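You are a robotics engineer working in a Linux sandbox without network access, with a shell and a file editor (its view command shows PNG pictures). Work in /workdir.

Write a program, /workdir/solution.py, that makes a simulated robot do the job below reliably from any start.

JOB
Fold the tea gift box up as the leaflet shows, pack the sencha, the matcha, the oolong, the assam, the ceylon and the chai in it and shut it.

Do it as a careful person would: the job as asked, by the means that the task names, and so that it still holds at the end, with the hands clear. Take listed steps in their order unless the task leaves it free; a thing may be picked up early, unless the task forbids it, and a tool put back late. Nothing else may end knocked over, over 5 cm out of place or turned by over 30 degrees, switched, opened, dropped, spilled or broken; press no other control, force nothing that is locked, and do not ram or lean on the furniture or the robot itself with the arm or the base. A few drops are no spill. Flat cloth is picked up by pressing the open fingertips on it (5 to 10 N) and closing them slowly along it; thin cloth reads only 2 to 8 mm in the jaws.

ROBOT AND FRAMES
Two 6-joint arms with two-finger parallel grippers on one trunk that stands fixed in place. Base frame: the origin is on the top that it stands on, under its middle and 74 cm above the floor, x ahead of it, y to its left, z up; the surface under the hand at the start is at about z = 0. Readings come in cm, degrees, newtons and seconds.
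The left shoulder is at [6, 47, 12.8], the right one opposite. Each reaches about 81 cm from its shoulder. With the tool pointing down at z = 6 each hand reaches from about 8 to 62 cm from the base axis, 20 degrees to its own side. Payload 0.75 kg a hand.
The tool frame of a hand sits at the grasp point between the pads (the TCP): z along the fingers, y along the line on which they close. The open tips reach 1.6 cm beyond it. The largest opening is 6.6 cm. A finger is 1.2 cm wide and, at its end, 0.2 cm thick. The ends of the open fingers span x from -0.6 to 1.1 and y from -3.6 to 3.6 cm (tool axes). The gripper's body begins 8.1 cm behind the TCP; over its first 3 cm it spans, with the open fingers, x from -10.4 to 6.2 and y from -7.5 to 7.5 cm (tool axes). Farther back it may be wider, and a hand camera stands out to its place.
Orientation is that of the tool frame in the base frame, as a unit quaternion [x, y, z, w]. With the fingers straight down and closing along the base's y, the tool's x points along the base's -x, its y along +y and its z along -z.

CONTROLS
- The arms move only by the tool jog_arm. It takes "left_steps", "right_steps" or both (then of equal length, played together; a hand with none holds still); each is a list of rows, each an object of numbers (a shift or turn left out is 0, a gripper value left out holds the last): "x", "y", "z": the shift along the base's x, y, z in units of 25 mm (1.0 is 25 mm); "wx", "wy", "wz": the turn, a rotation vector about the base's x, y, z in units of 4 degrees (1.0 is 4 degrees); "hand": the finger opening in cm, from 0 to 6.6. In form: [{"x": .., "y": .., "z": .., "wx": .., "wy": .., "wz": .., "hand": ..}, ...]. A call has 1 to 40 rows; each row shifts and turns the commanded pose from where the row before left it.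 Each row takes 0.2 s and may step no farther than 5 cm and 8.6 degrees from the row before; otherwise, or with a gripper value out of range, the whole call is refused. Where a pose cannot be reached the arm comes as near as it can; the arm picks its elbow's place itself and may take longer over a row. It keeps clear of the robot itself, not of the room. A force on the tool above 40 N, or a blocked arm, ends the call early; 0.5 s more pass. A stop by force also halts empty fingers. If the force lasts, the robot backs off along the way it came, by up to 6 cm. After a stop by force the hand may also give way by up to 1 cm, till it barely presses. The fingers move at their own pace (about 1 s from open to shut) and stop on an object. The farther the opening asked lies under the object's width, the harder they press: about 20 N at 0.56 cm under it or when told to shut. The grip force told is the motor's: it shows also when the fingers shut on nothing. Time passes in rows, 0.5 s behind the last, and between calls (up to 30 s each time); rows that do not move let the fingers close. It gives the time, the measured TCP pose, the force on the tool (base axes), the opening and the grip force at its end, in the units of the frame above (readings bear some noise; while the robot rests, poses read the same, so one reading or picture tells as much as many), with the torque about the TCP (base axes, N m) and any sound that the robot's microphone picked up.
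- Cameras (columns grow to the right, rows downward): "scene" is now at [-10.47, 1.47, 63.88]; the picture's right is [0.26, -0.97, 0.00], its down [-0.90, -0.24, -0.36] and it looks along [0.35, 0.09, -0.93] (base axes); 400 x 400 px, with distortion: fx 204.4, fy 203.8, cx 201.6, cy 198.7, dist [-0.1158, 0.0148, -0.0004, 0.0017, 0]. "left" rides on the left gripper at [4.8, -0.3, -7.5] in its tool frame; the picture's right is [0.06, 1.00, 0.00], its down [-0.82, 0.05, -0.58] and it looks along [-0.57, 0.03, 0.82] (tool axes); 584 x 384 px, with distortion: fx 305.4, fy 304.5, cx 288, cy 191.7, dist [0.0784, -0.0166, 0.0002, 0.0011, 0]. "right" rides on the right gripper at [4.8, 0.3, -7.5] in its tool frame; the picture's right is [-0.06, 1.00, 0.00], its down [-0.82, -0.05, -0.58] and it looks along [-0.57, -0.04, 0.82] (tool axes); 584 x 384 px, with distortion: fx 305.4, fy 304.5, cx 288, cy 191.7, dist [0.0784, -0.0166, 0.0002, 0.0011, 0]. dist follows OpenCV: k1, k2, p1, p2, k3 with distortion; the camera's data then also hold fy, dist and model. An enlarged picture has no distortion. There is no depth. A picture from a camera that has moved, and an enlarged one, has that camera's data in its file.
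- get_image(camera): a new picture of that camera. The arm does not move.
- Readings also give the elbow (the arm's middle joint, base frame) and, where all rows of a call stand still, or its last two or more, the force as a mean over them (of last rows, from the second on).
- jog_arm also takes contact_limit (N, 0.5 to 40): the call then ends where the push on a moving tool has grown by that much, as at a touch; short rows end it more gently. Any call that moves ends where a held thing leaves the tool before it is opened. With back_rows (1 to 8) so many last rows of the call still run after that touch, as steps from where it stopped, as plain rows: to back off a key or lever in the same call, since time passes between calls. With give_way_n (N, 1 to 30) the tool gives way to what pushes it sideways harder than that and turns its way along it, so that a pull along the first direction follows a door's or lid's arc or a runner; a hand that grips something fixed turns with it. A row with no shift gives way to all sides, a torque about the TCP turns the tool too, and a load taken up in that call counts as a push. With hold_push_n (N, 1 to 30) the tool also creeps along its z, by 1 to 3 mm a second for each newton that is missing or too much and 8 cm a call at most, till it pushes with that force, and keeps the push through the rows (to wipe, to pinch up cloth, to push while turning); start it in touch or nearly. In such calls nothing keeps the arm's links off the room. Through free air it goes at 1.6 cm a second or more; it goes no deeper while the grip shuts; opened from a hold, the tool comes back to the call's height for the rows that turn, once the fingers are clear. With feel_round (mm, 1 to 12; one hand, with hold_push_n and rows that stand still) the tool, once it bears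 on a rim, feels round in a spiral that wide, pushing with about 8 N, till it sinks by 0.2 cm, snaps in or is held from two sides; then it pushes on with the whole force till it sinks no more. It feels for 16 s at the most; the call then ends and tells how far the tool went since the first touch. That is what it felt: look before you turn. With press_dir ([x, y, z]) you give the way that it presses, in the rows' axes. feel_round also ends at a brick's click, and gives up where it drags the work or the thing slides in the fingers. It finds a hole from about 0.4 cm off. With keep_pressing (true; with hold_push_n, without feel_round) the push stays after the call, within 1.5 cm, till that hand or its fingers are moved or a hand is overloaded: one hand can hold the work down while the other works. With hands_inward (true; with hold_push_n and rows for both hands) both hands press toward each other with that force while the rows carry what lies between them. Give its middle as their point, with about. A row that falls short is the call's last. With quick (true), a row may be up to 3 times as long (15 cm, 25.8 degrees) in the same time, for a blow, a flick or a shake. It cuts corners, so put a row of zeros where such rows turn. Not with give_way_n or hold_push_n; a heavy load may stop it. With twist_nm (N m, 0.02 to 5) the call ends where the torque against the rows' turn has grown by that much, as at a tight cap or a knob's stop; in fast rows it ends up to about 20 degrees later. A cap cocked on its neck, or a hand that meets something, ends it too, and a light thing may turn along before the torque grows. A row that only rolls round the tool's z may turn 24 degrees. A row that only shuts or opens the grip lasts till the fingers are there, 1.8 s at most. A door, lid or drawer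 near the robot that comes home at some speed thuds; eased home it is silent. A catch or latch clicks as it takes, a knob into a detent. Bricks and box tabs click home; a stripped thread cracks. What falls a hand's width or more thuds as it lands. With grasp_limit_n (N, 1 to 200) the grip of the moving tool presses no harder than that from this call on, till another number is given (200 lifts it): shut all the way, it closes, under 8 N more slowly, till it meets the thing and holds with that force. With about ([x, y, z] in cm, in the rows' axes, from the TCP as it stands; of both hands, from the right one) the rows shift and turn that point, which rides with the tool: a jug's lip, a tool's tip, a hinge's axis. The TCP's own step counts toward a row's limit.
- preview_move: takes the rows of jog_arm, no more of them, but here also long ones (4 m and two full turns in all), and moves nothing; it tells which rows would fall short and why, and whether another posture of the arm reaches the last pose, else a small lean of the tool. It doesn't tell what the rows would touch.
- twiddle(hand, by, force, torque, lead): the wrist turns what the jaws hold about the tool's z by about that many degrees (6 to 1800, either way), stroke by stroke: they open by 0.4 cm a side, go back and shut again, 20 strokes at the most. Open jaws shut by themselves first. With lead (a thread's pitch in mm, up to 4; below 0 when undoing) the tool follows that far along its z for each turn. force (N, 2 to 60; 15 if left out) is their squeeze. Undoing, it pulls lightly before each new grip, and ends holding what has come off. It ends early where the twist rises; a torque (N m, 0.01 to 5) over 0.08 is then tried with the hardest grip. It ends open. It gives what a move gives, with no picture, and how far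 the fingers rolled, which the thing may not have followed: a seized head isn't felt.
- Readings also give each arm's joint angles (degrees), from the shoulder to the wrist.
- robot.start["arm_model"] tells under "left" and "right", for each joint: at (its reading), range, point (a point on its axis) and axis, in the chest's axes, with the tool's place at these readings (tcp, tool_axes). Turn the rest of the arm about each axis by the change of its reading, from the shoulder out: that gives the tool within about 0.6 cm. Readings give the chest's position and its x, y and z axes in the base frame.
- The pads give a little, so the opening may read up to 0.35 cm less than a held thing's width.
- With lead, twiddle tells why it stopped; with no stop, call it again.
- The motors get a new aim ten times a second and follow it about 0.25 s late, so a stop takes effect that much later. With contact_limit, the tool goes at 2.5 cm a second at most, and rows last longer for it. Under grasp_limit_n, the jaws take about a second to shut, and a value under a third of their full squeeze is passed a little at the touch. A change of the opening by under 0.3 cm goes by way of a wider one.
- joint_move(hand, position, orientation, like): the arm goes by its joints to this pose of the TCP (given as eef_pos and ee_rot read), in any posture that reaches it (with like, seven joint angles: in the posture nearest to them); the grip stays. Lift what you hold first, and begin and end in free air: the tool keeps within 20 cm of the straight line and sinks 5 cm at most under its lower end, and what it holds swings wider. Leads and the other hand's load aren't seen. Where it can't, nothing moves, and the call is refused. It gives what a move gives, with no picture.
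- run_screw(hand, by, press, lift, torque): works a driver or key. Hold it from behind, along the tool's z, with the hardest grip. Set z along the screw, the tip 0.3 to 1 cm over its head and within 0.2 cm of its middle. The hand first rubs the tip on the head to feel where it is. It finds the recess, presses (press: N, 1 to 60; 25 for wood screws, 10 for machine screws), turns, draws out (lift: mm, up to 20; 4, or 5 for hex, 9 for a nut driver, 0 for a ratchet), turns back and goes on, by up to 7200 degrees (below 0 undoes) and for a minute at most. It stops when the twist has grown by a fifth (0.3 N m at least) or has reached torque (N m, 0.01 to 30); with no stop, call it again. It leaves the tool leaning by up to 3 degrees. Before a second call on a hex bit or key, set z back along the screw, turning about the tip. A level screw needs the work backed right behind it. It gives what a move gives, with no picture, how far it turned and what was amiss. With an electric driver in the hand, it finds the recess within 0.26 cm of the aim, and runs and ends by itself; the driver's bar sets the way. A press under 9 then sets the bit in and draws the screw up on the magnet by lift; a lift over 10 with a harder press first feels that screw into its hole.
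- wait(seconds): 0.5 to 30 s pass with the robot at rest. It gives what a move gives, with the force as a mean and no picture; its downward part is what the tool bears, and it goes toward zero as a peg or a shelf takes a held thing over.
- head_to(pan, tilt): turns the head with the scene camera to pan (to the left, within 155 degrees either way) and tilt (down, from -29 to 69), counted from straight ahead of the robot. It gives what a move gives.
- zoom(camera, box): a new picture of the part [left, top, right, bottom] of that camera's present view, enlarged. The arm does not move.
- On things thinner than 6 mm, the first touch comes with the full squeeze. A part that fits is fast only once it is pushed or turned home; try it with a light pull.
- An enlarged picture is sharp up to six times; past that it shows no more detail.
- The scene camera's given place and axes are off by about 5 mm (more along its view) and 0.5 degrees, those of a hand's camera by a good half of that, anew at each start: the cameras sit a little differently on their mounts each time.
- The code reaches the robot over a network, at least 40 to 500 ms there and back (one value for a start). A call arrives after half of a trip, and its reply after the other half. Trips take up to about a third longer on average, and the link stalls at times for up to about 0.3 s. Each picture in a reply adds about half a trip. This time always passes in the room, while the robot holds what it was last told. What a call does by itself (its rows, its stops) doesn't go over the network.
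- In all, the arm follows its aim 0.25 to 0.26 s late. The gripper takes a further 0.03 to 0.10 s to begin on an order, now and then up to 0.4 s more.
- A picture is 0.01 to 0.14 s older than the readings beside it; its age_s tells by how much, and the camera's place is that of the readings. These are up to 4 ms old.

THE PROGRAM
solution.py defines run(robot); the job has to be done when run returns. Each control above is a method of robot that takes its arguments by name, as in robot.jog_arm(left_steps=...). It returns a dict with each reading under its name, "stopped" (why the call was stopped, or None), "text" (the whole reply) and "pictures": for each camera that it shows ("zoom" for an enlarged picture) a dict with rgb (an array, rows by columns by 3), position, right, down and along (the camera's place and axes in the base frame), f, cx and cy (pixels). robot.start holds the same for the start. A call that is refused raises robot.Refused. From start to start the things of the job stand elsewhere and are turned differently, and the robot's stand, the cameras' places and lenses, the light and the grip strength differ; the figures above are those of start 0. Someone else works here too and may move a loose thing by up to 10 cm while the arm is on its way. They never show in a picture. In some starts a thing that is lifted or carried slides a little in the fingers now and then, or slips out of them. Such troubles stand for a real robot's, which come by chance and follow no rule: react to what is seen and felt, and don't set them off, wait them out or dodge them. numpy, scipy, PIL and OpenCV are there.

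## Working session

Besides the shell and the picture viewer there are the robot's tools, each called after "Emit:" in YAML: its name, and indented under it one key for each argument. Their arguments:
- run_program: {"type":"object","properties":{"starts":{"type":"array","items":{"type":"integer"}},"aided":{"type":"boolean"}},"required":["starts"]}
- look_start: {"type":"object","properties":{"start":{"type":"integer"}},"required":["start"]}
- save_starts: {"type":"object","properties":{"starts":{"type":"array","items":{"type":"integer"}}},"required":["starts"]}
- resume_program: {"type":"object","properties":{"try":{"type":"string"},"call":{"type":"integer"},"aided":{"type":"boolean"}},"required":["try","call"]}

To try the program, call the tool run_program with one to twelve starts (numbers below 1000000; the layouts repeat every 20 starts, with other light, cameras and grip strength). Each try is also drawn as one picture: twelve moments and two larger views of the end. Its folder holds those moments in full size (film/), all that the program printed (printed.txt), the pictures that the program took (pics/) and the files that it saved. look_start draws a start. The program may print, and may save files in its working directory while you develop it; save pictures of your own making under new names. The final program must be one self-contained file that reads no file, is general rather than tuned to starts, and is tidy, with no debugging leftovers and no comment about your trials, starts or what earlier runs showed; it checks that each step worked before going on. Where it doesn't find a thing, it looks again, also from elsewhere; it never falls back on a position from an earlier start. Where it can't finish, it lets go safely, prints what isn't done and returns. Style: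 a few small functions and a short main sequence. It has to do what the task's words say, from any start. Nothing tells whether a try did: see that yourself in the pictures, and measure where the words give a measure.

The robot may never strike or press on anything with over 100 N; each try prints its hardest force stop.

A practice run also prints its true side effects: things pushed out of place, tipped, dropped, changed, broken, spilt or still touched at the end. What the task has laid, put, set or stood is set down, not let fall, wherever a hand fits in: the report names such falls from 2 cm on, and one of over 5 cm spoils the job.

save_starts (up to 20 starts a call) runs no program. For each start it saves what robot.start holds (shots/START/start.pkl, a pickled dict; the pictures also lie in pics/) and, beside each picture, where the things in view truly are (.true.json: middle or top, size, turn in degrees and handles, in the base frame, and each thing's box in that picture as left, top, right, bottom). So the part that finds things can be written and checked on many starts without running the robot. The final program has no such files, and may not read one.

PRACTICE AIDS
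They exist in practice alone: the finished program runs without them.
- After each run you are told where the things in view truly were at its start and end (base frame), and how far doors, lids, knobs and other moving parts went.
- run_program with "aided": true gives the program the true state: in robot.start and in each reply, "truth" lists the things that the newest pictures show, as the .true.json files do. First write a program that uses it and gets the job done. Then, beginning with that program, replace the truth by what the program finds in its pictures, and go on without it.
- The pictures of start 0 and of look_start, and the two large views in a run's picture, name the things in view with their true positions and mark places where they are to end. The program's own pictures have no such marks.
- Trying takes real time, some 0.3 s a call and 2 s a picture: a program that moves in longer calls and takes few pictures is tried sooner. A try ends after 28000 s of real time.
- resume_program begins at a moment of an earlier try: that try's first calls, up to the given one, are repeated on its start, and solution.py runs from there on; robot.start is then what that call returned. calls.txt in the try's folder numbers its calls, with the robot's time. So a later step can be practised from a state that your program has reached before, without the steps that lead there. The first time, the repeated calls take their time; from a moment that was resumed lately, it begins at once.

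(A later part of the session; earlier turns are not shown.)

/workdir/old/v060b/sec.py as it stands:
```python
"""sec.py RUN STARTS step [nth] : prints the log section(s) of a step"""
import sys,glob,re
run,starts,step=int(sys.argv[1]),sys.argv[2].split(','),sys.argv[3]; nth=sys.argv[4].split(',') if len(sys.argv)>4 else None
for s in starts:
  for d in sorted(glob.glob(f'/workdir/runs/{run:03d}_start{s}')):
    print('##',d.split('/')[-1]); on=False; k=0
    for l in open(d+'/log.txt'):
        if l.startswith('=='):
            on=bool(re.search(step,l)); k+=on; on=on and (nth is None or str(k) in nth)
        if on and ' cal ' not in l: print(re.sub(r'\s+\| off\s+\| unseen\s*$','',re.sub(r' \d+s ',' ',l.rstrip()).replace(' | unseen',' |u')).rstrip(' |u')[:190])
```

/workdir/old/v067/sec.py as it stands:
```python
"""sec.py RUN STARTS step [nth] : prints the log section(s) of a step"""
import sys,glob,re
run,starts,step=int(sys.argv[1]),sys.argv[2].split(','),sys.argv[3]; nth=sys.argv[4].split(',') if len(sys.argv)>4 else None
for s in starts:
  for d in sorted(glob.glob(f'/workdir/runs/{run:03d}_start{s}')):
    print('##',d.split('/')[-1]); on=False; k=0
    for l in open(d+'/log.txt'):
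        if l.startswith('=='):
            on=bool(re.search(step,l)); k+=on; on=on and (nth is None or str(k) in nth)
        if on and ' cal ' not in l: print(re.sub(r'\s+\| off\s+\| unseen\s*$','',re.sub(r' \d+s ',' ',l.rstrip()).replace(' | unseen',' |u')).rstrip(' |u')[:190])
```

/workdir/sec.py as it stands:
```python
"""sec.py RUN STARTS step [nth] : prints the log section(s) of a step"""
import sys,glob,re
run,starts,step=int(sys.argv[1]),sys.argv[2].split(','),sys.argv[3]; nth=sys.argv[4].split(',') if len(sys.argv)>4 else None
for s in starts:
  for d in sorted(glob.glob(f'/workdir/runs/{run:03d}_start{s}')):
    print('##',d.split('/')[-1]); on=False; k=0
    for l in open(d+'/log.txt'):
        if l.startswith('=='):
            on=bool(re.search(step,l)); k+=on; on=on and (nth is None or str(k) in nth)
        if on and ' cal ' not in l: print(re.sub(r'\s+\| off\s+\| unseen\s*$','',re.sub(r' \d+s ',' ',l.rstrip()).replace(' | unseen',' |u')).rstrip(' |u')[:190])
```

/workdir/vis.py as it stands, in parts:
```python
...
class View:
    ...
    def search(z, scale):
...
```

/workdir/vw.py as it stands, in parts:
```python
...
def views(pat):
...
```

```bash
cd /workdir; python3 sec.py 68 10,5,8,13 'shut' | cut -c1-170
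```

```text
## 068_start10
== shut_lid right #255
#256  l -5.6,3.7,6.3 e 0.2,0.2,0.0 F -0,2,2 | r 17.0,-10.2,1.4 e -0.8,-0.2,0.6 F 2,1,2
#257  r 17.2,-10.2,1.1 e -0.6,-0.2,0.3 F -1,-1,2
#258  r 17.1,-10.3,0.8 e -0.6,-0.3,0.0 F -2,-3,1
#259  l -5.7,3.6,6.3 e 0.1,0.1,-0.0 F 1,2,1
#260  l -5.9,3.6,5.0 e -0.1,0.1,-0.1 F 1,1,15
#261  r 0.6,-5.8,9.9 e 0.6,0.2,0.2 F 1,-7,1 | x=13.2 y=9.6 yaw=-3 lid=54
#262  r 5.5,-1.2,5.7 e 0.8,0.3,0.4 F -2,-8,4 w5.9 | back=90 lid=50
#263 astride l -5.8,3.7,5.1 e 0.0,0.2,-0.1 F 1,-0,16 | r 5.5,-1.2,5.7 e 0.8,0.3,0.4 F -2,-8,4 w5.9
#264  l -10.2,4.3,10.0 e -0.1,0.0,-0.0 F 0,-2,-4 | x=13.0 yaw=-4 lid=48 LBE=90
#265  l -3.3,3.3,11.8 e -0.0,-0.2,0.2 F -0,0,3 w6.0
#266  l -3.3,3.4,11.4 e -0.0,-0.1,-0.2 F -1,2,-1 w6.0
#267  l -3.3,3.5,11.4 e -0.1,-0.0,-0.2 F -2,2,-1 w6.0
#268  l -4.6,3.3,8.7 e 0.3,-0.2,0.3 F 0,1,4 w6.0 | lid=61
#269 before flap l -4.6,3.3,8.7 e 0.3,-0.2,0.3 F 0,1,4 w6.0 | r 5.5,-1.1,5.7 e 0.7,0.4,0.5 F -3,-4,1 w5.9
#270  l -2.8,3.4,8.5 e 0.1,-0.1,0.3 F -2,1,3 w2.6 | x=13.3 yaw=-6 flap=114 back=85 lid=68
#271  l -2.8,3.4,8.4 e 0.1,-0.1,0.2 F -1,-1,3 w2.6
#272 squeezed l -2.8,3.4,8.4 e 0.1,-0.1,0.2 F -1,-1,3 w2.6 | r 5.8,-1.2,5.6 e 1.0,0.3,0.4 F -2,-4,1 w5.9 | yaw=-7
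#273  l -3.6,3.3,6.4 e 0.1,-0.2,0.2 F -2,1,1 w2.6 | flap=103 lid=80
#274  l -3.7,3.3,6.4 e -0.0,-0.2,0.2 F -3,-2,-0 w2.6 | flap=100
#275  l -3.7,3.3,6.4 e -0.1,-0.2,0.2 F -2,-1,-1 w2.6
#276 lowered l -3.7,3.3,6.4 e -0.1,-0.2,0.2 F -2,-1,-1 w2.6 | r 5.7,-1.2,5.6 e 1.0,0.3,0.4 F 0,-3,1 w5.9
#277  l -5.3,3.7,5.5 e 0.1,0.2,-0.1 F -0,5,0 w5.2 | yaw=-8 back=89 flap=92 lid=87
#278 released l -5.3,3.7,5.5 e 0.1,0.2,-0.1 F -0,5,0 w5.2 | r 5.5,-1.1,5.6 e 0.8,0.4,0.4 F -0,-2,0 w5.9
#279  l -5.5,3.9,4.3 e -0.0,0.4,-0.5 F 0,-1,4 w5.2 | flap=87 lid=93
#280 pressed l -5.5,3.9,4.3 e -0.0,0.4,-0.5 F 0,-1,4 w5.2 | r 5.5,-1.1,5.6 e 0.7,0.4,0.3 F -1,-3,2 w5.9
#281  r 6.2,-1.3,8.7 e 0.4,0.2,-0.5 F 0,1,-3 w5.9
#282  l -5.3,3.7,8.6 e 0.1,0.2,-0.2 F 1,-2,-3 w5.2 | back=87 RBE=89
#283  l 8.3,26.0,11.9 e -0.5,-0.1,-0.1 F -2,1,-2 w5.2 | r 15.5,-31.5,12.8 e 0.4,0.0,0.8 F 3,4,0 w5.9
#284 look q0.84  | off
DONE
## 068_start5
== shut_lid right #266
#267  l -5.6,3.9,6.3 e 0.2,0.4,0.0 F 1,2,2 | r 18.2,-9.8,1.4 e 0.4,0.2,0.6 F -0,-0,4
#268  r 18.0,-9.8,1.1 e 0.2,0.2,0.3 F -2,0,4
#269  r 17.9,-9.8,1.0 e 0.1,0.2,0.2 F 0,0,4
#270  l -5.6,3.7,6.2 e 0.2,0.2,-0.1 F -0,0,1
#271  l -5.7,3.7,6.2 e 0.1,0.2,-0.1 F 0,1,1
#272  l -5.9,3.6,5.0 e -0.1,0.1,-0.1 F 0,-3,11
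#273  r 0.8,-6.2,9.4 e 0.8,-0.2,-0.3 F 1,-5,-0 | y=9.2 yaw=-3 lid=55
#274  r 5.4,-1.8,5.4 e 0.7,-0.3,0.1 F -4,-6,2 w6.0 | RBE=90 back=90
#275 astride l -5.9,3.7,5.0 e -0.1,0.2,-0.2 F -1,-3,12 | r 5.4,-1.8,5.4 e 0.7,-0.3,0.1 F -4,-6,2 w6.0 | lid=53
#276  l -10.3,4.1,10.3 e -0.3,-0.2,0.3 F -0,-2,-4 | yaw=-4 lid=51 LBE=90
#277  l -3.2,3.2,12.3 e -0.0,-0.3,0.7 F -0,-0,3 w6.0
#278  l -3.3,3.2,11.9 e -0.0,-0.3,0.2 F 1,2,1 w6.0
#279  l -3.2,3.4,11.8 e -0.0,-0.1,0.1 F -0,1,1 w6.0
#280  l -4.7,3.5,8.8 e 0.1,-0.0,0.3 F -0,-0,5 w6.0 | lid=62
#281 before flap l -4.7,3.5,8.8 e 0.1,-0.0,0.3 F -0,-0,5 w6.0 | r 5.5,-1.7,5.4 e 0.7,-0.2,0.1 F -1,-5,1 w6.0
#282  l -3.1,3.5,8.4 e -0.2,-0.0,0.2 F 0,2,2 w2.7 | x=13.9 yaw=-6 flap=98 back=85 lid=70
#283  l -3.1,3.5,8.4 e -0.2,-0.0,0.2 F -1,2,3 w2.9
#284 squeezed l -3.1,3.5,8.4 e -0.2,-0.0,0.2 F -1,2,3 w2.9 | r 5.8,-1.8,5.3 e 1.0,-0.3,0.1 F -1,-4,1 w6.0
#285  l -3.5,3.4,6.4 e 0.1,-0.1,0.2 F -0,-4,-2 w2.9 | yaw=-7 flap=92 lid=81
#286  l -3.6,3.4,6.4 e 0.1,-0.1,0.2 F 0,-3,-1 w2.5
#287  l -3.6,3.4,6.4 e 0.1,-0.1,0.2 F -1,-4,0 w2.6
#288 lowered l -3.6,3.4,6.4 e 0.1,-0.1,0.2 F -1,-4,0 w2.6 | r 5.8,-1.8,5.3 e 1.0,-0.3,0.0 F -0,-3,1 w6.0
#289  l -5.4,3.5,5.6 e 0.0,0.0,-0.0 F 0,1,1 w5.2 | back=88 lid=87
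#290 released l -5.4,3.5,5.6 e 0.0,0.0,-0.0 F 0,1,1 w5.2 | r 5.6,-1.8,5.2 e 0.9,-0.3,-0.0 F -1,-4,2 w6.0
#291  l -5.7,3.9,4.2 e -0.2,0.4,-0.6 F -1,1,2 w5.2 | flap=87 lid=93
#292 pressed l -5.7,3.9,4.2 e -0.2,0.4,-0.6 F -1,1,2 w5.2 | r 5.6,-1.8,5.2 e 0.8,-0.3,-0.0 F -1,-3,0 w6.0
#293  r 6.3,-2.0,8.3 e 0.5,-0.5,-1.0 F -1,-0,-4 w6.0
#294  l -5.7,3.6,8.6 e -0.2,0.1,-0.2 F 0,-1,-5 w5.2
#295  l 8.6,26.2,12.1 e 0.0,0.0,0.1 F -4,0,-2 w5.2 | r 13.9,-32.2,12.5 e 0.2,-0.6,0.5 F 4,4,-0 w6.0
#296 look q0.85  | off x=0.2 back=3 lid=-4
DONE
## 068_start8
== shut_lid right #266
#267  l -5.6,4.1,5.9 e 0.2,0.6,-0.5 F 1,3,1 | r 17.3,-10.1,1.6 e -0.5,-0.1,0.8 F 2,1,2
#268  r 17.3,-10.2,1.2 e -0.5,-0.2,0.4 F -3,-3,2
#269  r 17.5,-10.3,1.0 e -0.3,-0.3,0.2 F -5,-5,2
#270  l -5.7,3.9,6.0 e 0.1,0.4,-0.4 F 0,3,1
#271  l -5.8,3.7,6.0 e -0.0,0.2,-0.3 F -1,-0,1
#272  l -6.0,3.5,5.1 e -0.2,0.0,-0.0 F 1,-2,12
#273  r 0.7,-5.8,10.0 e 0.8,0.2,0.3 F 1,-7,-0 | x=14.0 y=10.2 yaw=-2 lid=54
#274  r 5.6,-1.2,5.8 e 0.8,0.3,0.6 F -3,-9,3 w5.9 | back=90 lid=51 RBE=90
#275 astride l -5.9,3.6,5.1 e -0.1,0.1,-0.0 F -0,-2,13 | r 5.6,-1.2,5.8 e 0.8,0.3,0.6 F -3,-9,3 w5.9
#276  l -10.2,4.1,10.2 e -0.1,-0.1,0.3 F 1,-1,-4 | LBE=90
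#277  l -3.2,3.2,12.2 e 0.0,-0.3,0.6 F 1,-0,3 w6.0
#278  l -3.2,3.3,11.9 e 0.0,-0.2,0.3 F -1,1,0 w6.0
#279  l -3.2,3.4,11.6 e 0.0,-0.1,0.0 F -1,3,-1 w6.0
#280  l -4.7,3.3,8.7 e 0.2,-0.2,0.3 F -0,-0,4 w6.0 | lid=62
#281 before flap l -4.7,3.3,8.7 e 0.2,-0.2,0.3 F -0,-0,4 w6.0 | r 5.5,-1.2,5.8 e 0.8,0.3,0.5 F -2,-5,1 w5.9
#282  l -2.8,3.4,8.6 e 0.1,-0.1,0.3 F 1,0,2 w2.4 | yaw=-3 flap=120 back=86 lid=68
#283  l -2.8,3.4,8.5 e 0.1,-0.1,0.3 F -0,0,1 w2.6 | yaw=-4 flap=116
#284  l -2.9,3.5,8.3 e 0.1,-0.0,0.1 F -2,2,2 w2.6
#285 squeezed l -2.9,3.5,8.3 e 0.1,-0.0,0.1 F -2,2,2 w2.6 | r 5.8,-1.2,5.7 e 1.1,0.3,0.5 F -1,-3,1 w5.9
#286  l -3.8,3.3,6.3 e -0.1,-0.2,0.1 F -1,-3,0 w2.6 | x=14.2 flap=105 back=89 lid=79
#287  l -3.8,3.3,6.4 e -0.1,-0.2,0.2 F -2,-5,0 w2.6 | flap=103
#288  l -3.8,3.3,6.4 e -0.1,-0.2,0.2 F -1,-5,-1 w2.6 | yaw=-5
#289 lowered l -3.8,3.3,6.4 e -0.1,-0.2,0.2 F -1,-5,-1 w2.6 | r 5.7,-1.2,5.7 e 0.9,0.3,0.5 F 1,-1,2 w5.9
#290  l -5.2,3.4,5.8 e 0.3,-0.1,0.2 F -0,1,3 w5.2 | yaw=-6 flap=95 lid=84
#291 released l -5.2,3.4,5.8 e 0.3,-0.1,0.2 F -0,1,3 w5.2 | r 5.5,-1.2,5.6 e 0.8,0.3,0.4 F -0,-1,1 w5.9
#292  l -5.4,3.8,4.5 e 0.1,0.3,-0.3 F 1,-1,3 w5.2 | flap=89 lid=91
#293 pressed l -5.4,3.8,4.5 e 0.1,0.3,-0.3 F 1,-1,3 w5.2 | r 5.5,-1.2,5.6 e 0.7,0.3,0.4 F 0,-1,1 w5.9
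#294  r 6.1,-1.3,8.7 e 0.3,0.2,-0.5 F 1,1,-5 w5.9
#295  l -5.1,3.5,8.9 e 0.4,0.0,0.1 F 1,-1,-4 w5.2 | back=87 lid=87
#296  l 8.1,25.0,11.9 e -0.1,-0.3,-0.1 F -3,0,-2 w5.2 | r 14.1,-32.5,12.6 e 0.5,-0.1,0.6 F 5,4,0 w5.9
#297 look q0.72  | off lid=2 back=2
DONE
## 068_start13
== shut_lid right #260
#261  l -5.6,3.7,6.4 e 0.2,0.2,0.1 F 2,5,1 | r 17.1,-9.8,1.2 e -0.7,0.2,0.4 F -1,0,6
#262  r 17.0,-9.7,1.0 e -0.8,0.3,0.2 F -3,0,5
#263  r 17.2,-9.8,0.9 e -0.6,0.2,0.1 F -3,1,6
#264  l -5.6,3.6,6.4 e 0.2,0.1,0.1 F 1,1,2
#265  l -5.6,3.5,6.4 e 0.2,0.0,0.0 F 0,-0,1
#266  l -5.9,3.6,5.0 e -0.1,0.1,-0.1 F -1,-3,11
#267  r 1.0,-5.9,9.7 e 1.1,0.1,0.0 F 1,-4,1 | x=13.8 y=8.7 yaw=-2 lid=52
#268  r 6.3,-1.7,5.2 e 1.5,-0.2,-0.0 F -2,-5,2 w5.9 | RBE=90 back=91 lid=49
#269 astride l -5.9,3.6,5.0 e -0.1,0.1,-0.1 F -1,-1,13 | r 6.3,-1.7,5.2 e 1.5,-0.2,-0.0 F -2,-5,2 w5.9
!! shut_lid right: the lid catches on a wall
== shut_lid right #275
#276  l -5.8,3.7,6.1 e 0.0,0.2,-0.2 F -0,3,1 | r 17.1,-10.3,7.0 e 0.9,-0.3,-1.1 F 1,2,2
#277  r 16.8,-10.2,6.8 e 0.6,-0.2,-1.3 F 2,1,2
#278  r 16.6,-10.2,6.8 e 0.4,-0.2,-1.3 F -0,1,1
#279  l -5.8,3.6,6.1 e 0.0,0.1,-0.2 F 0,1,2
#280  l -5.8,3.6,6.2 e -0.0,0.1,-0.1 F 1,3,0
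#281  l -6.0,3.5,5.0 e -0.2,-0.0,-0.1 F -1,-2,12
#282  r 0.3,-6.0,9.1 e 0.3,-0.0,-0.5 F 1,-5,1 | lid=56
#283  r 5.2,-1.5,5.0 e 0.4,-0.0,-0.2 F -3,-5,4 w6.0 | back=90 flap=70
#284 astride l -6.0,3.5,5.0 e -0.2,-0.0,-0.1 F -1,-0,13 | r 5.2,-1.5,5.0 e 0.4,-0.0,-0.2 F -3,-5,4 w6.0
#285  l -10.3,4.1,10.2 e -0.2,-0.1,0.3 F 0,-0,-4
#286  l -3.1,3.3,12.3 e 0.1,-0.2,0.4 F 1,-0,3 w6.0
#287  l -3.1,3.4,12.0 e 0.0,-0.1,0.1 F -0,-1,3 w6.0
#288  l -4.7,3.4,9.0 e 0.2,-0.1,0.3 F 1,-2,2 w6.0 | lid=61
#289 before flap l -4.7,3.4,9.0 e 0.2,-0.1,0.3 F 1,-2,2 w6.0 | r 5.2,-1.5,4.9 e 0.4,-0.0,-0.3 F -1,-1,1 w5.9
#290  l -3.2,3.4,8.4 e -0.2,-0.1,0.2 F -1,-1,4 w2.9 | x=14.1 y=9.0 yaw=-10 back=84 flap=94 lid=72
#291  l -3.1,3.4,8.4 e -0.2,-0.1,0.2 F -2,-1,3 w2.6 | yaw=-11 flap=96
#292 squeezed l -3.1,3.4,8.4 e -0.2,-0.1,0.2 F -2,-1,3 w2.6 | r 5.5,-1.6,4.8 e 0.7,-0.1,-0.4 F -0,-2,1 w6.0
#293  l -3.6,3.2,6.5 e 0.1,-0.3,0.3 F -0,1,-2 w2.6 | back=86 flap=92 lid=81
#294  l -3.6,3.2,6.4 e 0.1,-0.3,0.2 F -0,-1,-2 w2.6
#295  l -3.6,3.2,6.5 e 0.1,-0.3,0.3 F 1,-4,-1 w2.6
#296 lowered l -3.6,3.2,6.5 e 0.1,-0.3,0.3 F 1,-4,-1 w2.6 | r 5.5,-1.6,4.8 e 0.7,-0.1,-0.5 F -0,-3,2 w5.9
#297  l -5.6,3.9,5.2 e -0.2,0.4,-0.4 F -1,4,0 w5.2 | back=88 flap=90 lid=89
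#298 released l -5.6,3.9,5.2 e -0.2,0.4,-0.4 F -1,4,0 w5.2 | r 5.3,-1.6,4.8 e 0.6,-0.1,-0.5 F -1,-1,2 w5.9
#299  l -5.7,4.0,4.1 e -0.2,0.5,-0.7 F -0,-1,6 w5.2 | flap=86 lid=94
#300 pressed l -5.7,4.0,4.1 e -0.2,0.5,-0.7 F -0,-1,6 w5.2 | r 5.3,-1.6,4.7 e 0.5,-0.1,-0.5 F -1,-2,1 w5.9
#301  r 6.0,-1.8,7.8 e 0.2,-0.3,-1.4 F 0,2,-4 w5.9
#302  l -5.6,4.0,8.4 e -0.1,0.5,-0.4 F -0,-0,-4 w5.2
#303  l 7.7,26.5,11.7 e -0.4,0.3,-0.3 F -5,-0,-2 w5.2 | r 14.5,-31.7,11.8 e 0.1,-0.4,-0.2 F 3,3,-1 w5.9
#304 look q0.83  | off x=0.2 y=-0.2 lid=-4 back=2
DONE
```

```bash
cd /workdir; python3 sec.py 68 15 'shut' | cut -c1-170;  python3 sec.py 68 12,7,3 'shut' 1 | cut -c1-170; for s in 3 7 12; do grep ' look' runs/068_start$s/log.txt | tail -4; done
```

```text
## 068_start15
== shut_lid right #283
#284  l -5.8,3.5,6.3 e 0.0,0.0,0.0 F 0,1,1 | r 18.4,-9.8,1.2 e 0.6,0.2,0.4 F 1,-0,3
#285  r 18.2,-9.9,0.9 e 0.4,0.1,0.1 F 2,0,1
#286  r 17.9,-10.0,0.7 e 0.1,-0.0,-0.1 F 1,3,1
#287  l -5.9,3.5,5.0 e -0.1,0.0,-0.2 F -1,-2,12
#288  r 2.1,-6.3,10.6 e 2.1,-0.3,0.9 F 3,-13,7 | x=13.0 y=10.9 yaw=-8 RBE=89 RS=92 RW=99
#289  r 8.4,-2.1,6.2 e 3.6,-0.6,1.0 F 5,-10,5 w5.9 | x=12.7 y=13.4 yaw=11 RBE=99 RW=98
#290 astride l -6.8,4.0,4.7 e -1.0,0.5,-0.4 F -6,7,14 | r 8.4,-2.1,6.2 e 3.6,-0.6,1.0 F 5,-10,5 w5.9
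!! shut_lid right: the lid catches on a wall
== shut_lid right #296
#297  l -5.7,3.6,6.4 e 0.1,0.1,0.1 F 1,2,3 | r 17.7,-10.1,1.0 e -0.1,-0.1,0.2 F 2,0,3
#298  l -5.7,3.6,6.4 e 0.1,0.1,0.1 F 1,1,2
#299  l -5.8,3.5,6.3 e -0.0,-0.0,-0.1 F 1,2,2
#300  l -6.0,3.5,5.0 e -0.2,-0.0,-0.2 F 0,-1,13
#301  r 0.6,-6.5,9.4 e 0.6,-0.5,-0.3 F 1,-4,2 | x=14.2 y=13.8 yaw=11 flap=73 lid=57
#302  r 3.1,-4.9,7.1 e -1.7,-3.4,1.9 F 6,7,5 w5.9 | x=13.7 y=12.9 yaw=4 lid=48 flap=72
#303 astride l -6.2,3.6,4.8 e -0.4,0.1,-0.3 F -1,-1,12 | r 3.1,-4.9,7.1 e -1.7,-3.4,1.9 F 6,7,5 w5.9 | y=12.7 yaw=2 lid=60
!! shut_lid right: the lid catches on a wall
== shut_lid right #311
#312  l -5.8,3.7,6.3 e 0.0,0.2,-0.0 F 1,4,1 | r 15.3,-10.0,9.3 e 0.0,0.0,0.3 F 1,0,3
#313  r 15.3,-10.0,9.1 e -0.0,-0.0,0.0 F 1,0,2
#314  l -5.7,3.5,6.3 e 0.1,0.0,0.0 F 0,3,0
#315  l -6.0,3.4,4.9 e -0.2,-0.1,-0.2 F 0,-1,12
#316  r -0.2,-6.1,9.5 e -0.2,-0.1,-0.2 F 1,-8,1 | lid=56
#317  r 5.1,-1.3,5.7 e 0.3,0.2,0.4 F -0,-3,3 w5.9 | back=91 lid=51
#318 astride l -6.0,3.4,4.9 e -0.2,-0.1,-0.2 F 1,-0,13 | r 5.1,-1.3,5.7 e 0.3,0.2,0.4 F -0,-3,3 w5.9
#319  l -10.2,4.1,10.3 e -0.1,-0.2,0.3 F -1,-1,-4
#320  l -3.0,3.5,12.2 e 0.2,-0.0,0.3 F 0,-1,2 w6.0
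#321  l -3.0,3.5,12.0 e 0.2,-0.0,0.1 F 0,-0,3 w6.0
#322  l -3.0,3.5,11.9 e 0.1,-0.0,-0.0 F -0,0,1 w6.0
#323  l -4.8,3.5,8.9 e 0.0,-0.0,0.1 F 3,-4,1 w6.0 | yaw=-13 lid=62
#324 before flap l -4.8,3.5,8.9 e 0.0,-0.0,0.1 F 3,-4,1 w6.0 | r 5.0,-1.3,5.6 e 0.3,0.2,0.4 F -0,-2,1 w5.9
#325  l -3.2,3.4,8.2 e -0.3,-0.1,0.0 F -1,0,3 w2.6 | yaw=-14 flap=108 back=84 lid=71
#326  l -3.2,3.4,8.2 e -0.3,-0.1,0.0 F -1,-0,3 w2.6
#327  l -3.2,3.4,8.1 e -0.3,-0.1,-0.1 F -3,-3,2 w2.6 | x=12.5 RBE=92
#328 squeezed l -3.2,3.4,8.1 e -0.3,-0.1,-0.1 F -3,-3,2 w2.6 | r 5.3,-1.3,5.6 e 0.5,0.2,0.3 F 1,-2,1 w5.9
#329  l -3.6,3.2,6.6 e 0.1,-0.3,0.4 F -2,0,0 w2.6 | yaw=-15 flap=102 back=86 lid=79 RBE=90
#330  l -3.7,3.2,6.6 e -0.0,-0.3,0.4 F -2,-1,0 w2.6 | flap=99
#331  l -3.7,3.1,6.7 e -0.0,-0.4,0.5 F -2,-1,2 w2.6
#332 lowered l -3.7,3.1,6.7 e -0.0,-0.4,0.5 F -2,-1,2 w2.6 | r 5.4,-1.3,5.5 e 0.6,0.2,0.2 F 0,-2,1 w5.9
#333  l -4.9,4.0,5.5 e 0.6,0.5,-0.1 F -0,7,8 w5.2 | yaw=-17 back=89 flap=94 lid=85
#334 released l -4.9,4.0,5.5 e 0.6,0.5,-0.1 F -0,7,8 w5.2 | r 5.1,-1.3,5.4 e 0.3,0.2,0.2 F -1,-1,2 w5.9
#335  l -4.6,3.7,5.4 e 0.9,0.2,0.6 F -1,10,32 w5.2 | y=9.5 back=87 flap=90 lid=88
#336 pressed l -4.6,3.7,5.4 e 0.9,0.2,0.6 F -1,10,32 w5.2 | r 5.2,-1.3,5.4 e 0.5,0.2,0.2 F 0,-1,1 w5.9
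#337  r 5.8,-1.6,8.5 e 0.0,-0.1,-0.8 F -1,2,-4 w5.9
#338  l -5.2,4.2,8.2 e 0.3,0.7,-0.6 F 0,-2,-4 w5.2 | x=12.3 y=10.0 yaw=-16 lid=85
#339  l 4.6,26.9,11.6 e -0.4,0.5,-0.4 F -3,0,-2 w5.2 | r 18.5,-30.1,12.2 e -0.0,-0.1,0.2 F 2,5,-1 w5.9 | LBE=89
#340 look q0.67  | off x=0.2 y=0.1 yaw=-1 lid=4 back=3
DONE
## 068_start12
== shut_lid right #287
#288  l -6.0,3.9,6.0 e -0.2,0.4,-0.4 F 0,4,2 | r 17.5,-9.8,0.3 e -0.3,0.2,-0.5 F -0,1,4
#289  r 17.5,-9.8,0.2 e -0.3,0.2,-0.6 F -1,1,3
#290  r 17.4,-9.9,0.1 e -0.4,0.1,-0.7 F 1,5,1
#291  l -6.0,3.8,6.0 e -0.2,0.3,-0.3 F 0,3,1
#292  l -5.8,3.6,6.1 e -0.0,0.1,-0.2 F 0,5,-0
#293  l -5.9,3.5,4.9 e -0.1,0.0,-0.2 F -1,-2,8
#294  r 4.1,-5.9,10.4 e 4.1,0.1,0.7 F 10,-4,5 | x=12.2 yaw=-8 lid=63
#295  r 6.9,-1.6,6.1 e 2.2,-0.1,0.9 F 2,-10,6 w5.9 | yaw=-7 lid=61 back=69 RBE=127 RW=91
#296 astride l -6.1,3.6,4.9 e -0.3,0.1,-0.3 F -2,3,9 | r 6.9,-1.6,6.1 e 2.2,-0.1,0.9 F 2,-10,6 w5.9
!! shut_lid right: the lid catches on a wall
## 068_start7
== shut_lid right #263
#264  l -5.5,4.0,6.0 e 0.3,0.5,-0.4 F 1,3,2 | r 17.4,-10.7,1.2 e -0.4,-0.7,0.4 F 2,0,3
#265  r 17.4,-10.7,0.7 e -0.4,-0.7,-0.1 F -3,-4,2
#266  r 17.4,-10.6,0.7 e -0.4,-0.6,-0.1 F -4,-5,2
#267  l -5.6,3.8,6.0 e 0.2,0.3,-0.4 F 1,3,-0
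#268  l -5.7,3.6,6.0 e 0.1,0.1,-0.4 F -1,-0,-1
#269  l -5.9,3.3,5.0 e -0.1,-0.2,-0.1 F -1,-3,9
#270  r -0.0,-6.1,9.8 e 0.0,-0.1,0.1 F -0,-7,-1 | x=13.0 y=10.0 yaw=-1
#271  r 5.2,-1.7,5.4 e 0.5,-0.2,0.1 F -4,-7,1 w5.8 | RBE=95 back=10
#272 astride l -6.3,3.7,4.6 e -0.5,0.2,-0.5 F -1,-1,6 | r 5.2,-1.7,5.4 e 0.5,-0.2,0.1 F -4,-7,1 w5.8
#273  l -10.0,4.2,10.2 e 0.0,-0.1,0.2 F 0,-0,-4
#274  l -3.1,3.2,12.1 e 0.1,-0.3,0.5 F -0,0,1 w6.0
#275  l -3.1,3.2,11.9 e 0.1,-0.3,0.3 F -0,-0,3 w6.0
#276  l -3.2,3.3,11.7 e 0.1,-0.2,0.1 F -0,1,2 w6.0
#277  l -4.7,3.4,8.6 e 0.1,-0.1,0.2 F 0,-0,2 w6.0
#278 before flap l -4.7,3.4,8.6 e 0.1,-0.1,0.2 F 0,-0,2 w6.0 | r 5.2,-1.6,5.4 e 0.5,-0.1,0.2 F -3,-4,0 w5.8
#279  l -2.7,3.4,8.4 e 0.3,-0.1,0.2 F 0,-1,2 w2.6
#280  l -2.7,3.4,8.4 e 0.2,-0.1,0.1 F 0,-0,3 w2.6
#281  l -2.9,3.5,8.3 e 0.1,-0.0,0.1 F 0,-1,2 w2.6
#282 squeezed l -2.9,3.5,8.3 e 0.1,-0.0,0.1 F 0,-1,2 w2.6 | r 5.2,-1.6,5.4 e 0.5,-0.1,0.1 F -1,-3,1 w5.8
#283  l -3.8,3.5,6.2 e -0.1,0.0,0.0 F -2,-6,-2 w2.6
#284 lowered l -3.8,3.5,6.2 e -0.1,0.0,0.0 F -2,-6,-2 w2.6 | r 5.2,-1.6,5.4 e 0.5,-0.1,0.1 F -1,-3,1 w5.8
#285  l -5.5,3.0,6.1 e -0.1,-0.5,0.5 F -1,2,-1 w5.2
#286 released l -5.5,3.0,6.1 e -0.1,-0.5,0.5 F -1,2,-1 w5.2 | r 5.2,-1.6,5.4 e 0.5,-0.1,0.1 F -2,-3,0 w5.8
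#287  l -5.6,3.5,4.7 e -0.1,-0.0,-0.1 F 0,0,3 w5.2
#288 pressed l -5.6,3.5,4.7 e -0.1,-0.0,-0.1 F 0,0,3 w5.2 | r 5.2,-1.6,5.3 e 0.5,-0.1,0.1 F -1,-2,1 w5.8
#289  r 6.0,-1.6,8.5 e 0.3,-0.1,-0.7 F -0,2,-4 w5.8
#290  l -5.5,3.1,9.1 e 0.0,-0.4,0.3 F -1,-1,-3 w5.2
#291  l 9.9,24.5,12.4 e 0.1,-0.5,0.4 F -4,1,-2 w5.2 | r 14.5,-33.1,12.7 e -0.1,-0.3,0.7 F 3,4,-0 w5.8 | lid=-2
#292 look q0.60  | off
## 068_start3
== shut_lid right #260
#261  l -5.9,3.5,6.1 e -0.1,0.0,-0.2 F 0,1,2 | r 18.1,-9.6,1.7 e 0.3,0.4,0.9 F 1,1,4
#262  r 17.9,-9.7,1.3 e 0.1,0.3,0.5 F 0,1,5
#263  r 17.7,-9.9,0.9 e -0.1,0.1,0.1 F -5,-3,5
#264  l -5.8,3.5,6.1 e -0.0,-0.0,-0.2 F 0,1,1
#265  l -5.8,3.5,6.2 e -0.0,-0.0,-0.2 F 0,-1,0
#266  l -6.0,3.7,5.0 e -0.2,0.2,-0.1 F -1,-3,11
#267  r 3.1,-6.0,10.3 e 3.1,0.0,0.6 F 7,-6,5 | x=12.5 y=8.4 yaw=-6 lid=60
#268  r 5.6,-1.7,5.5 e 0.9,-0.2,0.2 F -3,-7,2 w5.9 | back=80 lid=62 RBE=92
#269 astride l -6.0,3.7,5.0 e -0.2,0.2,-0.1 F -2,-1,13 | r 5.6,-1.7,5.5 e 0.9,-0.2,0.2 F -3,-7,2 w5.9
#270  l -10.2,4.3,10.3 e -0.2,0.1,0.4 F 0,-2,-3 | RW=94 LBE=92
#271  l -3.1,3.4,12.3 e 0.1,-0.1,0.6 F -0,0,2 w6.0 | LW=91
#272  l -3.1,3.5,11.8 e 0.1,-0.0,0.1 F -1,2,0 w6.0
#273  l -5.1,3.3,8.7 e -0.3,-0.2,0.2 F 1,1,4 w6.0 | back=85 RBE=89 lid=70 LBE=89
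#274 before flap l -5.1,3.3,8.7 e -0.3,-0.2,0.2 F 1,1,4 w6.0 | r 5.7,-1.6,5.5 e 0.9,-0.1,0.2 F -2,-5,1 w5.9
#275  l -3.4,3.4,8.3 e -0.5,-0.1,0.1 F -1,-0,3 w2.6 | x=13.4 y=8.2 yaw=-9 flap=90 lid=74
#276  l -3.3,3.5,8.3 e -0.4,-0.0,0.1 F -2,1,2 w2.6
#277  l -3.2,3.5,8.3 e -0.3,0.0,0.0 F -2,2,4 w2.6 | yaw=-10 flap=91
#278 squeezed l -3.2,3.5,8.3 e -0.3,0.0,0.0 F -2,2,4 w2.6 | r 5.8,-1.6,5.4 e 1.1,-0.1,0.2 F -1,-4,0 w5.9
#279  l -3.4,3.3,6.6 e 0.3,-0.2,0.4 F -1,-4,2 w2.6 | x=13.6 y=8.0 yaw=-11 lid=80
#280  l -3.4,3.3,6.5 e 0.3,-0.2,0.3 F 1,-2,2 w2.6
#281  l -3.4,3.3,6.5 e 0.3,-0.2,0.3 F 1,-2,4 w2.6
#282 lowered l -3.4,3.3,6.5 e 0.3,-0.2,0.3 F 1,-2,4 w2.6 | r 5.9,-1.7,5.4 e 1.2,-0.2,0.1 F -0,-4,2 w5.9
#283  l -4.8,2.8,7.0 e 0.6,-0.7,1.4 F -0,14,30 w5.3 | y=7.6
#284 released l -4.8,2.8,7.0 e 0.6,-0.7,1.4 F -0,14,30 w5.3 | r 5.9,-1.7,5.4 e 1.2,-0.2,0.1 F -1,-3,2 w5.9
  STOP stopped in row 3 (left hand): the force on the tool passed its limit at 52 N (the readings are from after the stop); the commanded pose is now the mea
#285  l -4.8,2.6,7.1 e 0.0,0.0,0.0 F -0,3,6 w5.2
!! shut_lid right: a move was stopped
#259 look q0.66  | off x=0.2 yaw=1 back=-2 | unseen 
#291 look BAD q0.62  | off x=0.1 lid=17 | unseen back=31
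#323 look q0.63  | off  | unseen lid=63 back=31
#354 look q0.64  | off  | unseen lid=64 back=31
#262 look q0.66  | off  | unseen 
#292 look q0.60  | off  | unseen 
#320 look q0.54  | off yaw=-1 lid=-2 back=6 | unseen 
#344 look q0.58  | off yaw=-1 | unseen 
#286 look q0.58  | off x=0.1 back=-1 | unseen 
#302 look BAD q0.64  | off x=0.1 yaw=1 lid=10 | unseen back=15
#317 look BAD q0.62  | off yaw=1 lid=10 | unseen back=19
#332 look q0.58  | off  | unseen back=30
```

```bash
cd /workdir; cat > /tmp/tr.py <<'E'
import sys; sys.path.insert(0,'/workdir')
from vw import *
keys=['left back ear','right back ear','left wing','right wing','back','lid','flap','left side','right side']
for s in sys.argv[2].split(','):
    print('##',s); last=None
    for v in views(f'{int(sys.argv[1]):03d}_start{s}'):
        if v['kind']!='scene' or not re.search(sys.argv[3],v['step']): continue
        t=' '.join(f"{v['true'][k]:5.1f}" if k in v['seen'] else '    -' for k in keys)
        if t!=last: print(f"{v['n']:4d} {v['step'][:20]:20s}",t, ' pose %.1f %.1f %.0f'%(v['true']['x'],v['true']['y'],v['true']['yaw']))
        last=t
E
echo "                             LBE   RBE    LW    RW  back   lid  flap    LS    RS"; python3 /tmp/tr.py 68 7,12,3,15 'sweep|raise_back|flap|wing|tin' | awk '!/set_tin/ || NR%3==0'
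```

```text
                             LBE   RBE    LW    RW  back   lid  flap    LS    RS
## 7
 131 sweep_back_ear right  -5.5     -   0.4     -   0.1     -     -  89.1     -  pose 13.1 15.9 -16
 138 sweep_back_ear left   93.1     -   0.4     -   0.0     -     -  89.0     -  pose 12.9 15.0 -15
 150 raise_back right      93.1     -   0.4   1.5  38.3   0.2     -  89.1     -  pose 13.5 10.7 -6
 159 fold_flap left        92.8     -   0.4   1.5  12.6  -0.0     -  89.0     -  pose 13.2 10.2 -5
 166 fold_wing right       92.8     -   1.5  97.5  14.1  -0.0     -  89.0     -  pose 12.9 10.3 -5
 174 fold_wing left        92.7     -  97.0  92.1  14.8  -0.0     -  89.0     -  pose 12.6 9.9 -6
 204 set_tin_down right    92.7     -  97.0  92.1  15.0  -0.4  75.6  89.0     -  pose 12.1 10.0 -5
## 12
 120 sweep_back_ear right  -7.0     -   0.3     -   0.0     -     -  89.0     -  pose 15.5 16.0 -18
 126 sweep_back_ear right  -7.0     -   0.3     -   0.1     -     -  89.0     -  pose 15.4 16.2 -19
 132 sweep_back_ear left   93.9     -   0.3     -   0.0     -     -  89.0     -  pose 14.9 15.3 -17
 144 raise_back right      93.8     -   0.3   1.4  37.7   0.0     -  89.1     -  pose 13.5 9.8 -6
 153 fold_flap left        93.5     -   0.4   1.5  12.6  -0.1     -  89.1     -  pose 13.0 9.4 -5
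 161 fold_wing right       93.5     -   1.4  97.6  14.4   0.0     -  89.1     -  pose 12.8 9.6 -4
 170 fold_wing left        93.5     -  96.1  92.6  14.7  -0.2     -  89.1     -  pose 12.8 9.4 -5
 230 set_tin_down right    93.4     -  96.1  92.6  15.1  -0.3     -  89.0     -  pose 12.5 9.6 -6
 271 set_tin_down left     77.3     -  96.1  92.6  15.3  -0.4     -  89.0     -  pose 12.6 9.4 -6
## 3
 125 sweep_back_ear right  -3.9     -   0.4     -   0.0     -     -  88.9     -  pose 14.3 15.8 -15
 132 sweep_back_ear left   93.3     -   0.4     -   0.0     -     -  89.0     -  pose 14.1 15.0 -14
 144 raise_back right      93.2     -   0.4   1.4  38.1  -0.0     -  89.1     -  pose 13.4 10.1 -6
 153 fold_flap left        92.9     -   0.4   1.5  12.6  -1.0     -  89.0     -  pose 12.5 9.2 -3
 160 fold_wing right       92.9     -   1.4  97.4  15.1  -0.1     -  89.0     -  pose 12.3 9.4 -3
 167 fold_wing left        92.9     -  95.7  96.4  15.9   0.0     -  89.0     -  pose 12.0 9.1 -5
 184 set_tin_down left     92.8     -  95.7  96.4  15.9  -0.1     -  89.0     -  pose 12.0 9.3 -5
 229 set_tin_down right    78.0     -  95.6  96.4  16.1  -0.3     -  89.0     -  pose 12.0 9.2 -5
## 15
 141 sweep_back_ear right  -6.4     -   0.4     -   0.0     -     -  88.9     -  pose 13.7 15.8 -15
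 146 sweep_back_ear left   93.3     -   0.4     -   0.0     -     -  89.0     -  pose 13.6 15.2 -14
 158 raise_back right      93.2     -   0.4   1.5  39.0   0.2     -  89.0     -  pose 13.4 10.1 -5
 167 fold_flap left        92.9     -   0.4   1.4  12.8  -0.1     -  89.0     -  pose 12.9 9.3 -3
 175 fold_wing right       92.9     -   1.5  97.5  14.5  -0.0     -  89.0     -  pose 12.7 9.3 -2
 183 fold_wing left        92.9     -  97.2  94.2  15.1  -0.1     -  89.0     -  pose 12.7 9.1 -3
 213 set_tin_down right    92.8     -  97.1  94.2  15.5  -0.3  75.2  89.0     -  pose 12.6 8.6 -2
 267 set_tin_down left     77.9  85.5  97.1  94.2     -  -0.4     -  89.0  88.8  pose 13.0 8.3 -2
```

```bash
cd /workdir; for s in 7 12 3 15 5 8 10 13; do echo "## $s"; awk '/^== pack_tin/{on=1; t=$3} /^== shut/{on=0} on && /BE=/{print t, $0}' runs/068_start$s/log.txt | cut -c1-150; done; python3 sec.py 68 3 'set_tin' 3,4 | cut -c1-160; echo; python3 /tmp/tr.py 68 7,12,3,15 'shut|back_off' | head -40
```

```text
## 7
oolong #216 495s  l 2.7,4.4,0.9 e 0.0,-0.2,-0.0 F -0,-1,6 w3.7 | LBE=84
oolong #217 497s  l 2.7,4.3,7.2 e 0.1,-0.3,0.3 F -0,-1,-3 w4.4 | LBE=76
## 12
oolong #242 515s  l 2.7,4.6,0.8 e 0.0,0.1,-0.2 F -0,0,6 w3.6 | LBE=81
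oolong #243 517s  l 2.8,4.5,7.0 e 0.1,0.0,0.1 F 1,-0,-4 w4.5 | y=10.1 LBE=77
assam #255 533s  r 2.5,-4.5,0.8 e 0.1,-0.0,-0.1 F 1,4,10 w3.6 | y=9.9 yaw=-7 RBE=83
assam #256 535s  r 2.5,-4.6,6.5 e 0.0,-0.1,-0.4 F 0,3,-3 w4.5 | x=12.8 y=9.7 yaw=-6 RBE=81
## 3
oolong #211 488s  l 2.8,4.5,1.5 e -0.0,0.0,0.6 F -2,3,17 w3.7 | LBE=87
oolong #212 490s  l 2.9,4.6,7.3 e 0.1,0.1,0.4 F 0,-1,-4 w4.5 | x=12.8 y=8.6 LBE=78
assam #227 511s  r 2.2,-4.4,6.9 e -0.2,0.1,-0.0 F -0,-0,-3 w4.5 | RBE=90
## 15
matcha #203 504s  r -7.6,-24.2,3.7 e 0.1,-0.1,0.0 F 1,2,3 w5.5 | RBE=93
matcha #212 520s  l 10.1,25.2,12.7 e 0.3,-0.3,0.7 F -2,1,-1 w4.4 | r 12.8,-32.4,12.2 e -0.3,-0.0,0.2 F 4,4,-1 w4.4 | LBE=93
oolong #225 538s  l 2.6,4.4,1.0 e -0.0,-0.1,0.1 F 1,0,4 w3.6 | LBE=86
oolong #226 540s  l 2.7,4.3,7.2 e 0.1,-0.2,0.3 F -1,-1,-4 w4.4 | y=9.2 LBE=78
assam #249 571s  r 2.4,-4.5,0.8 e -0.1,-0.0,-0.2 F 0,2,8 w3.6 | RBE=88
assam #250 573s  r 2.4,-4.6,6.4 e -0.1,-0.1,-0.5 F -1,1,-5 w4.5 | x=12.4 y=8.7 RBE=86
## 5
oolong #217 478s  l 2.6,4.6,1.1 e -0.1,0.1,0.1 F -0,-2,3 w3.6 | LBE=88
oolong #218 480s  l 2.7,4.5,7.2 e 0.0,-0.0,0.3 F -0,-1,-4 w4.4 | x=13.1 y=9.5 LBE=84
assam #232 497s  r 2.6,-4.6,1.2 e -0.0,-0.1,0.2 F 1,2,7 w3.6 | RBE=86
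assam #233 498s  r 2.5,-4.5,6.6 e -0.1,-0.1,-0.4 F 0,0,-4 w4.4 | x=13.4 y=9.0 RBE=84
## 8
oolong #217 539s  l 2.5,4.8,0.9 e 0.0,0.3,-0.1 F -2,2,13 w3.6 | y=10.0 yaw=-5 LBE=89
oolong #218 541s  l 2.6,4.5,6.7 e 0.2,-0.0,-0.3 F 1,-0,-4 w4.5 | x=13.5 y=10.3 yaw=-6 LBE=86
assam #233 565s  r 2.4,-4.6,6.7 e -0.0,-0.1,-0.2 F 0,1,-4 w4.4 | x=13.7 y=9.8 RBE=88
## 10
oolong #206 470s  l 2.4,4.6,1.0 e -0.0,0.1,0.0 F 0,-1,3 w3.6 | LBE=90
oolong #207 472s  l 2.4,4.4,7.2 e -0.0,-0.1,0.3 F -0,-0,-3 w4.4 | x=13.1 y=9.9 LBE=88
assam #222 492s  r 2.3,-4.4,6.8 e -0.1,0.1,-0.2 F 0,0,-3 w4.4 | y=9.4 RBE=91
## 13
matcha #196 507s  l 8.7,25.1,12.7 e 0.2,-0.3,0.7 F -1,0,0 w4.4 | r 14.6,-32.4,12.8 e -0.0,-0.1,0.8 F 4,4,-0 w4.4 | LBE=93
oolong #212 529s  l 2.4,4.4,7.3 e -0.0,-0.1,0.3 F 1,-0,-4 w4.4 | LBE=84
assam #226 550s  r 2.5,-4.7,1.2 e 0.1,-0.2,0.3 F 1,1,15 w3.7 | RBE=91
assam #227 552s  r 2.5,-4.8,6.2 e 0.0,-0.3,-0.7 F -1,2,-4 w4.4 | x=13.6 y=8.5 RBE=85
## 068_start3
== set_tin_down left #205
#206  l 0.0,21.3,7.3 e 0.1,-0.1,0.5 F -0,-1,-4 w3.7
#207  l 2.9,4.3,6.5 e 0.0,-0.2,-0.5 F -2,5,-1 w3.7
#208  l 2.7,4.6,3.2 e -0.2,0.0,-0.4 F 0,0,2 w3.7
#209  l 2.6,4.6,3.2 e -0.2,0.1,-0.5 F -2,1,1 w3.7
#210  l 2.7,4.7,3.2 e -0.1,0.1,-0.5 F -1,-2,-0 w3.7
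#211  l 2.8,4.5,1.5 e -0.0,0.0,0.6 F -2,3,17 w3.7 | LBE=87
#212  l 2.9,4.6,7.3 e 0.1,0.1,0.4 F 0,-1,-4 w4.5 | x=12.8 y=8.6 LBE=78
#213  l 10.2,25.8,12.7 e 0.2,-0.2,0.7 F 1,-1,-2 w4.5 | r 14.8,-31.7,12.8 e -0.1,0.2,0.8 F -1,-1,-1 w4.4
#214 look q0.66  | off
#215 survey  se(-2.1,4.4) ma(-2.2,-4.7) oo(2.8,4.7) as(2.5,-21.0) ce(7.8,21.2) ch(12.0,-19.3)
== set_tin_down right #220
#221  r 2.8,-20.8,7.0 e 0.1,0.1,0.1 F -0,0,-4 w3.7
#222  r 2.6,-4.5,6.8 e 0.1,-0.0,-0.2 F -1,-10,-2 w3.7
#223  r 2.5,-4.6,3.4 e 0.1,-0.1,-0.2 F 0,2,3 w3.7
#224  r 2.5,-4.8,3.0 e 0.0,-0.3,-0.7 F -1,-10,0 w3.7
#225  r 2.4,-4.8,3.0 e -0.0,-0.3,-0.7 F 0,-6,-1 w3.7
#226  r 2.3,-4.4,1.0 e -0.1,0.1,0.0 F 1,1,2 w3.7
#227  r 2.2,-4.4,6.9 e -0.2,0.1,-0.0 F -0,-0,-3 w4.5 | RBE=90
#228  l 10.2,25.4,12.9 e 0.3,-0.2,0.9 F -1,-0,-1 w4.5 | r 14.8,-32.1,13.0 e 0.2,0.1,1.0 F 4,4,1 w4.5
#229 look q0.66  | off x=0.1 yaw=1 back=-2
#230 survey  se(-2.1,4.5) ma(-2.3,-4.6) oo(2.7,4.6) as(2.1,-4.5) ce(7.9,21.3) ch(11.7,-19.3)

## 7
 272 shut_lid right           -  94.9     -     -  10.3     -     -  88.9  89.0  pose 12.6 10.6 -1
 278 shut_lid right        76.8  94.9     -     -  10.5     -     -     -  88.9  pose 12.6 10.6 -1
 282 shut_lid right           -  94.8     -     -  10.5     -     -  88.9  88.9  pose 12.6 10.6 -1
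 292 shut_lid right        76.8     -  96.9     -  10.5  -2.4  75.4  88.9     -  pose 12.6 10.6 -1
 300 shut_lid right           -  95.4     -     -  10.2     -     -  89.0  89.0  pose 13.0 11.1 3
 306 shut_lid right        77.3  94.8     -     -  10.1     -     -     -  89.0  pose 12.9 11.1 3
 310 shut_lid right           -  94.7     -     -  10.1     -     -  89.0  88.9  pose 12.9 11.1 3
 312 shut_lid right           -  94.7     -     -  10.0     -     -  89.0  88.9  pose 12.9 11.1 3
 316 shut_lid right           -  94.7     -     -   9.8     -     -  88.9  88.9  pose 12.9 11.1 3
 320 shut_lid right        77.3     -  96.9     -  10.2  -1.2  75.3  88.9     -  pose 12.9 11.1 3
 325 shut_lid right           -  97.6     -     -  10.4     -     -  89.0  89.0  pose 13.3 11.6 6
 331 shut_lid right        77.9  95.2     -     -   9.7     -     -     -  89.0  pose 13.1 11.9 6
 334 shut_lid right        77.9  95.2     -     -   9.6     -     -     -  89.0  pose 13.1 11.9 6
 336 shut_lid right           -  95.1     -     -   9.5     -     -  89.0  89.0  pose 13.1 11.9 6
 338 shut_lid right           -  95.1     -     -   9.5     -     -  89.0  88.9  pose 13.1 11.9 6
 340 shut_lid right           -  95.0     -     -   9.3     -     -  89.0  88.9  pose 13.1 11.9 6
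 344 shut_lid right        77.9     -  96.8     -  10.2  -1.5  75.3  89.0     -  pose 13.1 11.9 6
## 12
 184 back_off left         93.5     -  96.1  92.6  14.7  -0.2     -  89.1     -  pose 12.8 9.4 -5
 296 shut_lid right           - 126.8     -  90.7  68.6  60.8     -     -     -  pose 12.2 9.5 -7
 302 back_off right        93.7     -  94.8  90.7     -  38.2  75.1  89.1     -  pose 12.4 9.5 -13
 311 shut_lid right           - 115.3     -  85.8  68.5  60.7     -     -     -  pose 12.3 9.6 -13
 317 back_off right        93.8     -  92.5  85.6     -  38.4  75.1  89.1     -  pose 12.0 9.5 -21
 326 shut_lid right       120.9     -  88.8     -  68.4  60.9     -     -     -  pose 10.9 9.2 -30
 332 back_off right        93.8     -  88.5  84.6     -  38.9  75.0  89.1     -  pose 10.7 8.9 -32
## 3
 269 shut_lid right           -  92.2     -     -  80.3  61.8  71.4     -     -  pose 11.7 9.2 -6
 274 shut_lid right        89.1  89.1  91.6     -  84.5  70.1  71.4     -     -  pose 11.8 9.2 -6
 278 shut_lid right        89.1  89.1  91.6     -  84.7  74.0  91.0     -     -  pose 12.7 8.9 -10
 282 shut_lid right           -  89.2     -     -  85.9  80.4  92.0     -     -  pose 12.8 8.7 -11
 284 shut_lid right           -  89.2     -     -  85.9  81.2  91.9     -     -  pose 12.8 8.3 -11
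 291 back_off right        88.9     -  91.0  87.1     -  46.1  72.1  89.0     -  pose 12.6 8.6 -11
 300 shut_lid right           -  89.0     -     -  82.8  63.7  70.6     -     -  pose 12.7 8.4 -11
 306 shut_lid right           -  89.1  90.0  86.9  84.2  71.3  70.6     -     -  pose 12.5 8.6 -12
 310 shut_lid right        89.1  89.1     -     -  84.6  73.4 100.8     -     -  pose 13.0 8.5 -17
 314 shut_lid right           -  89.2     -     -  85.8  80.4  91.9     -     -  pose 13.0 8.4 -18
 316 shut_lid right           -  89.2     -     -  85.9  81.2  91.8     -     -  pose 13.0 8.4 -18
 323 back_off right        88.8  88.5  88.9  87.2     -     -  72.1  89.0     -  pose 13.0 8.5 -18
 332 shut_lid right           -  88.9     -     -  81.7  63.0  71.6     -     -  pose 12.9 8.4 -19
```

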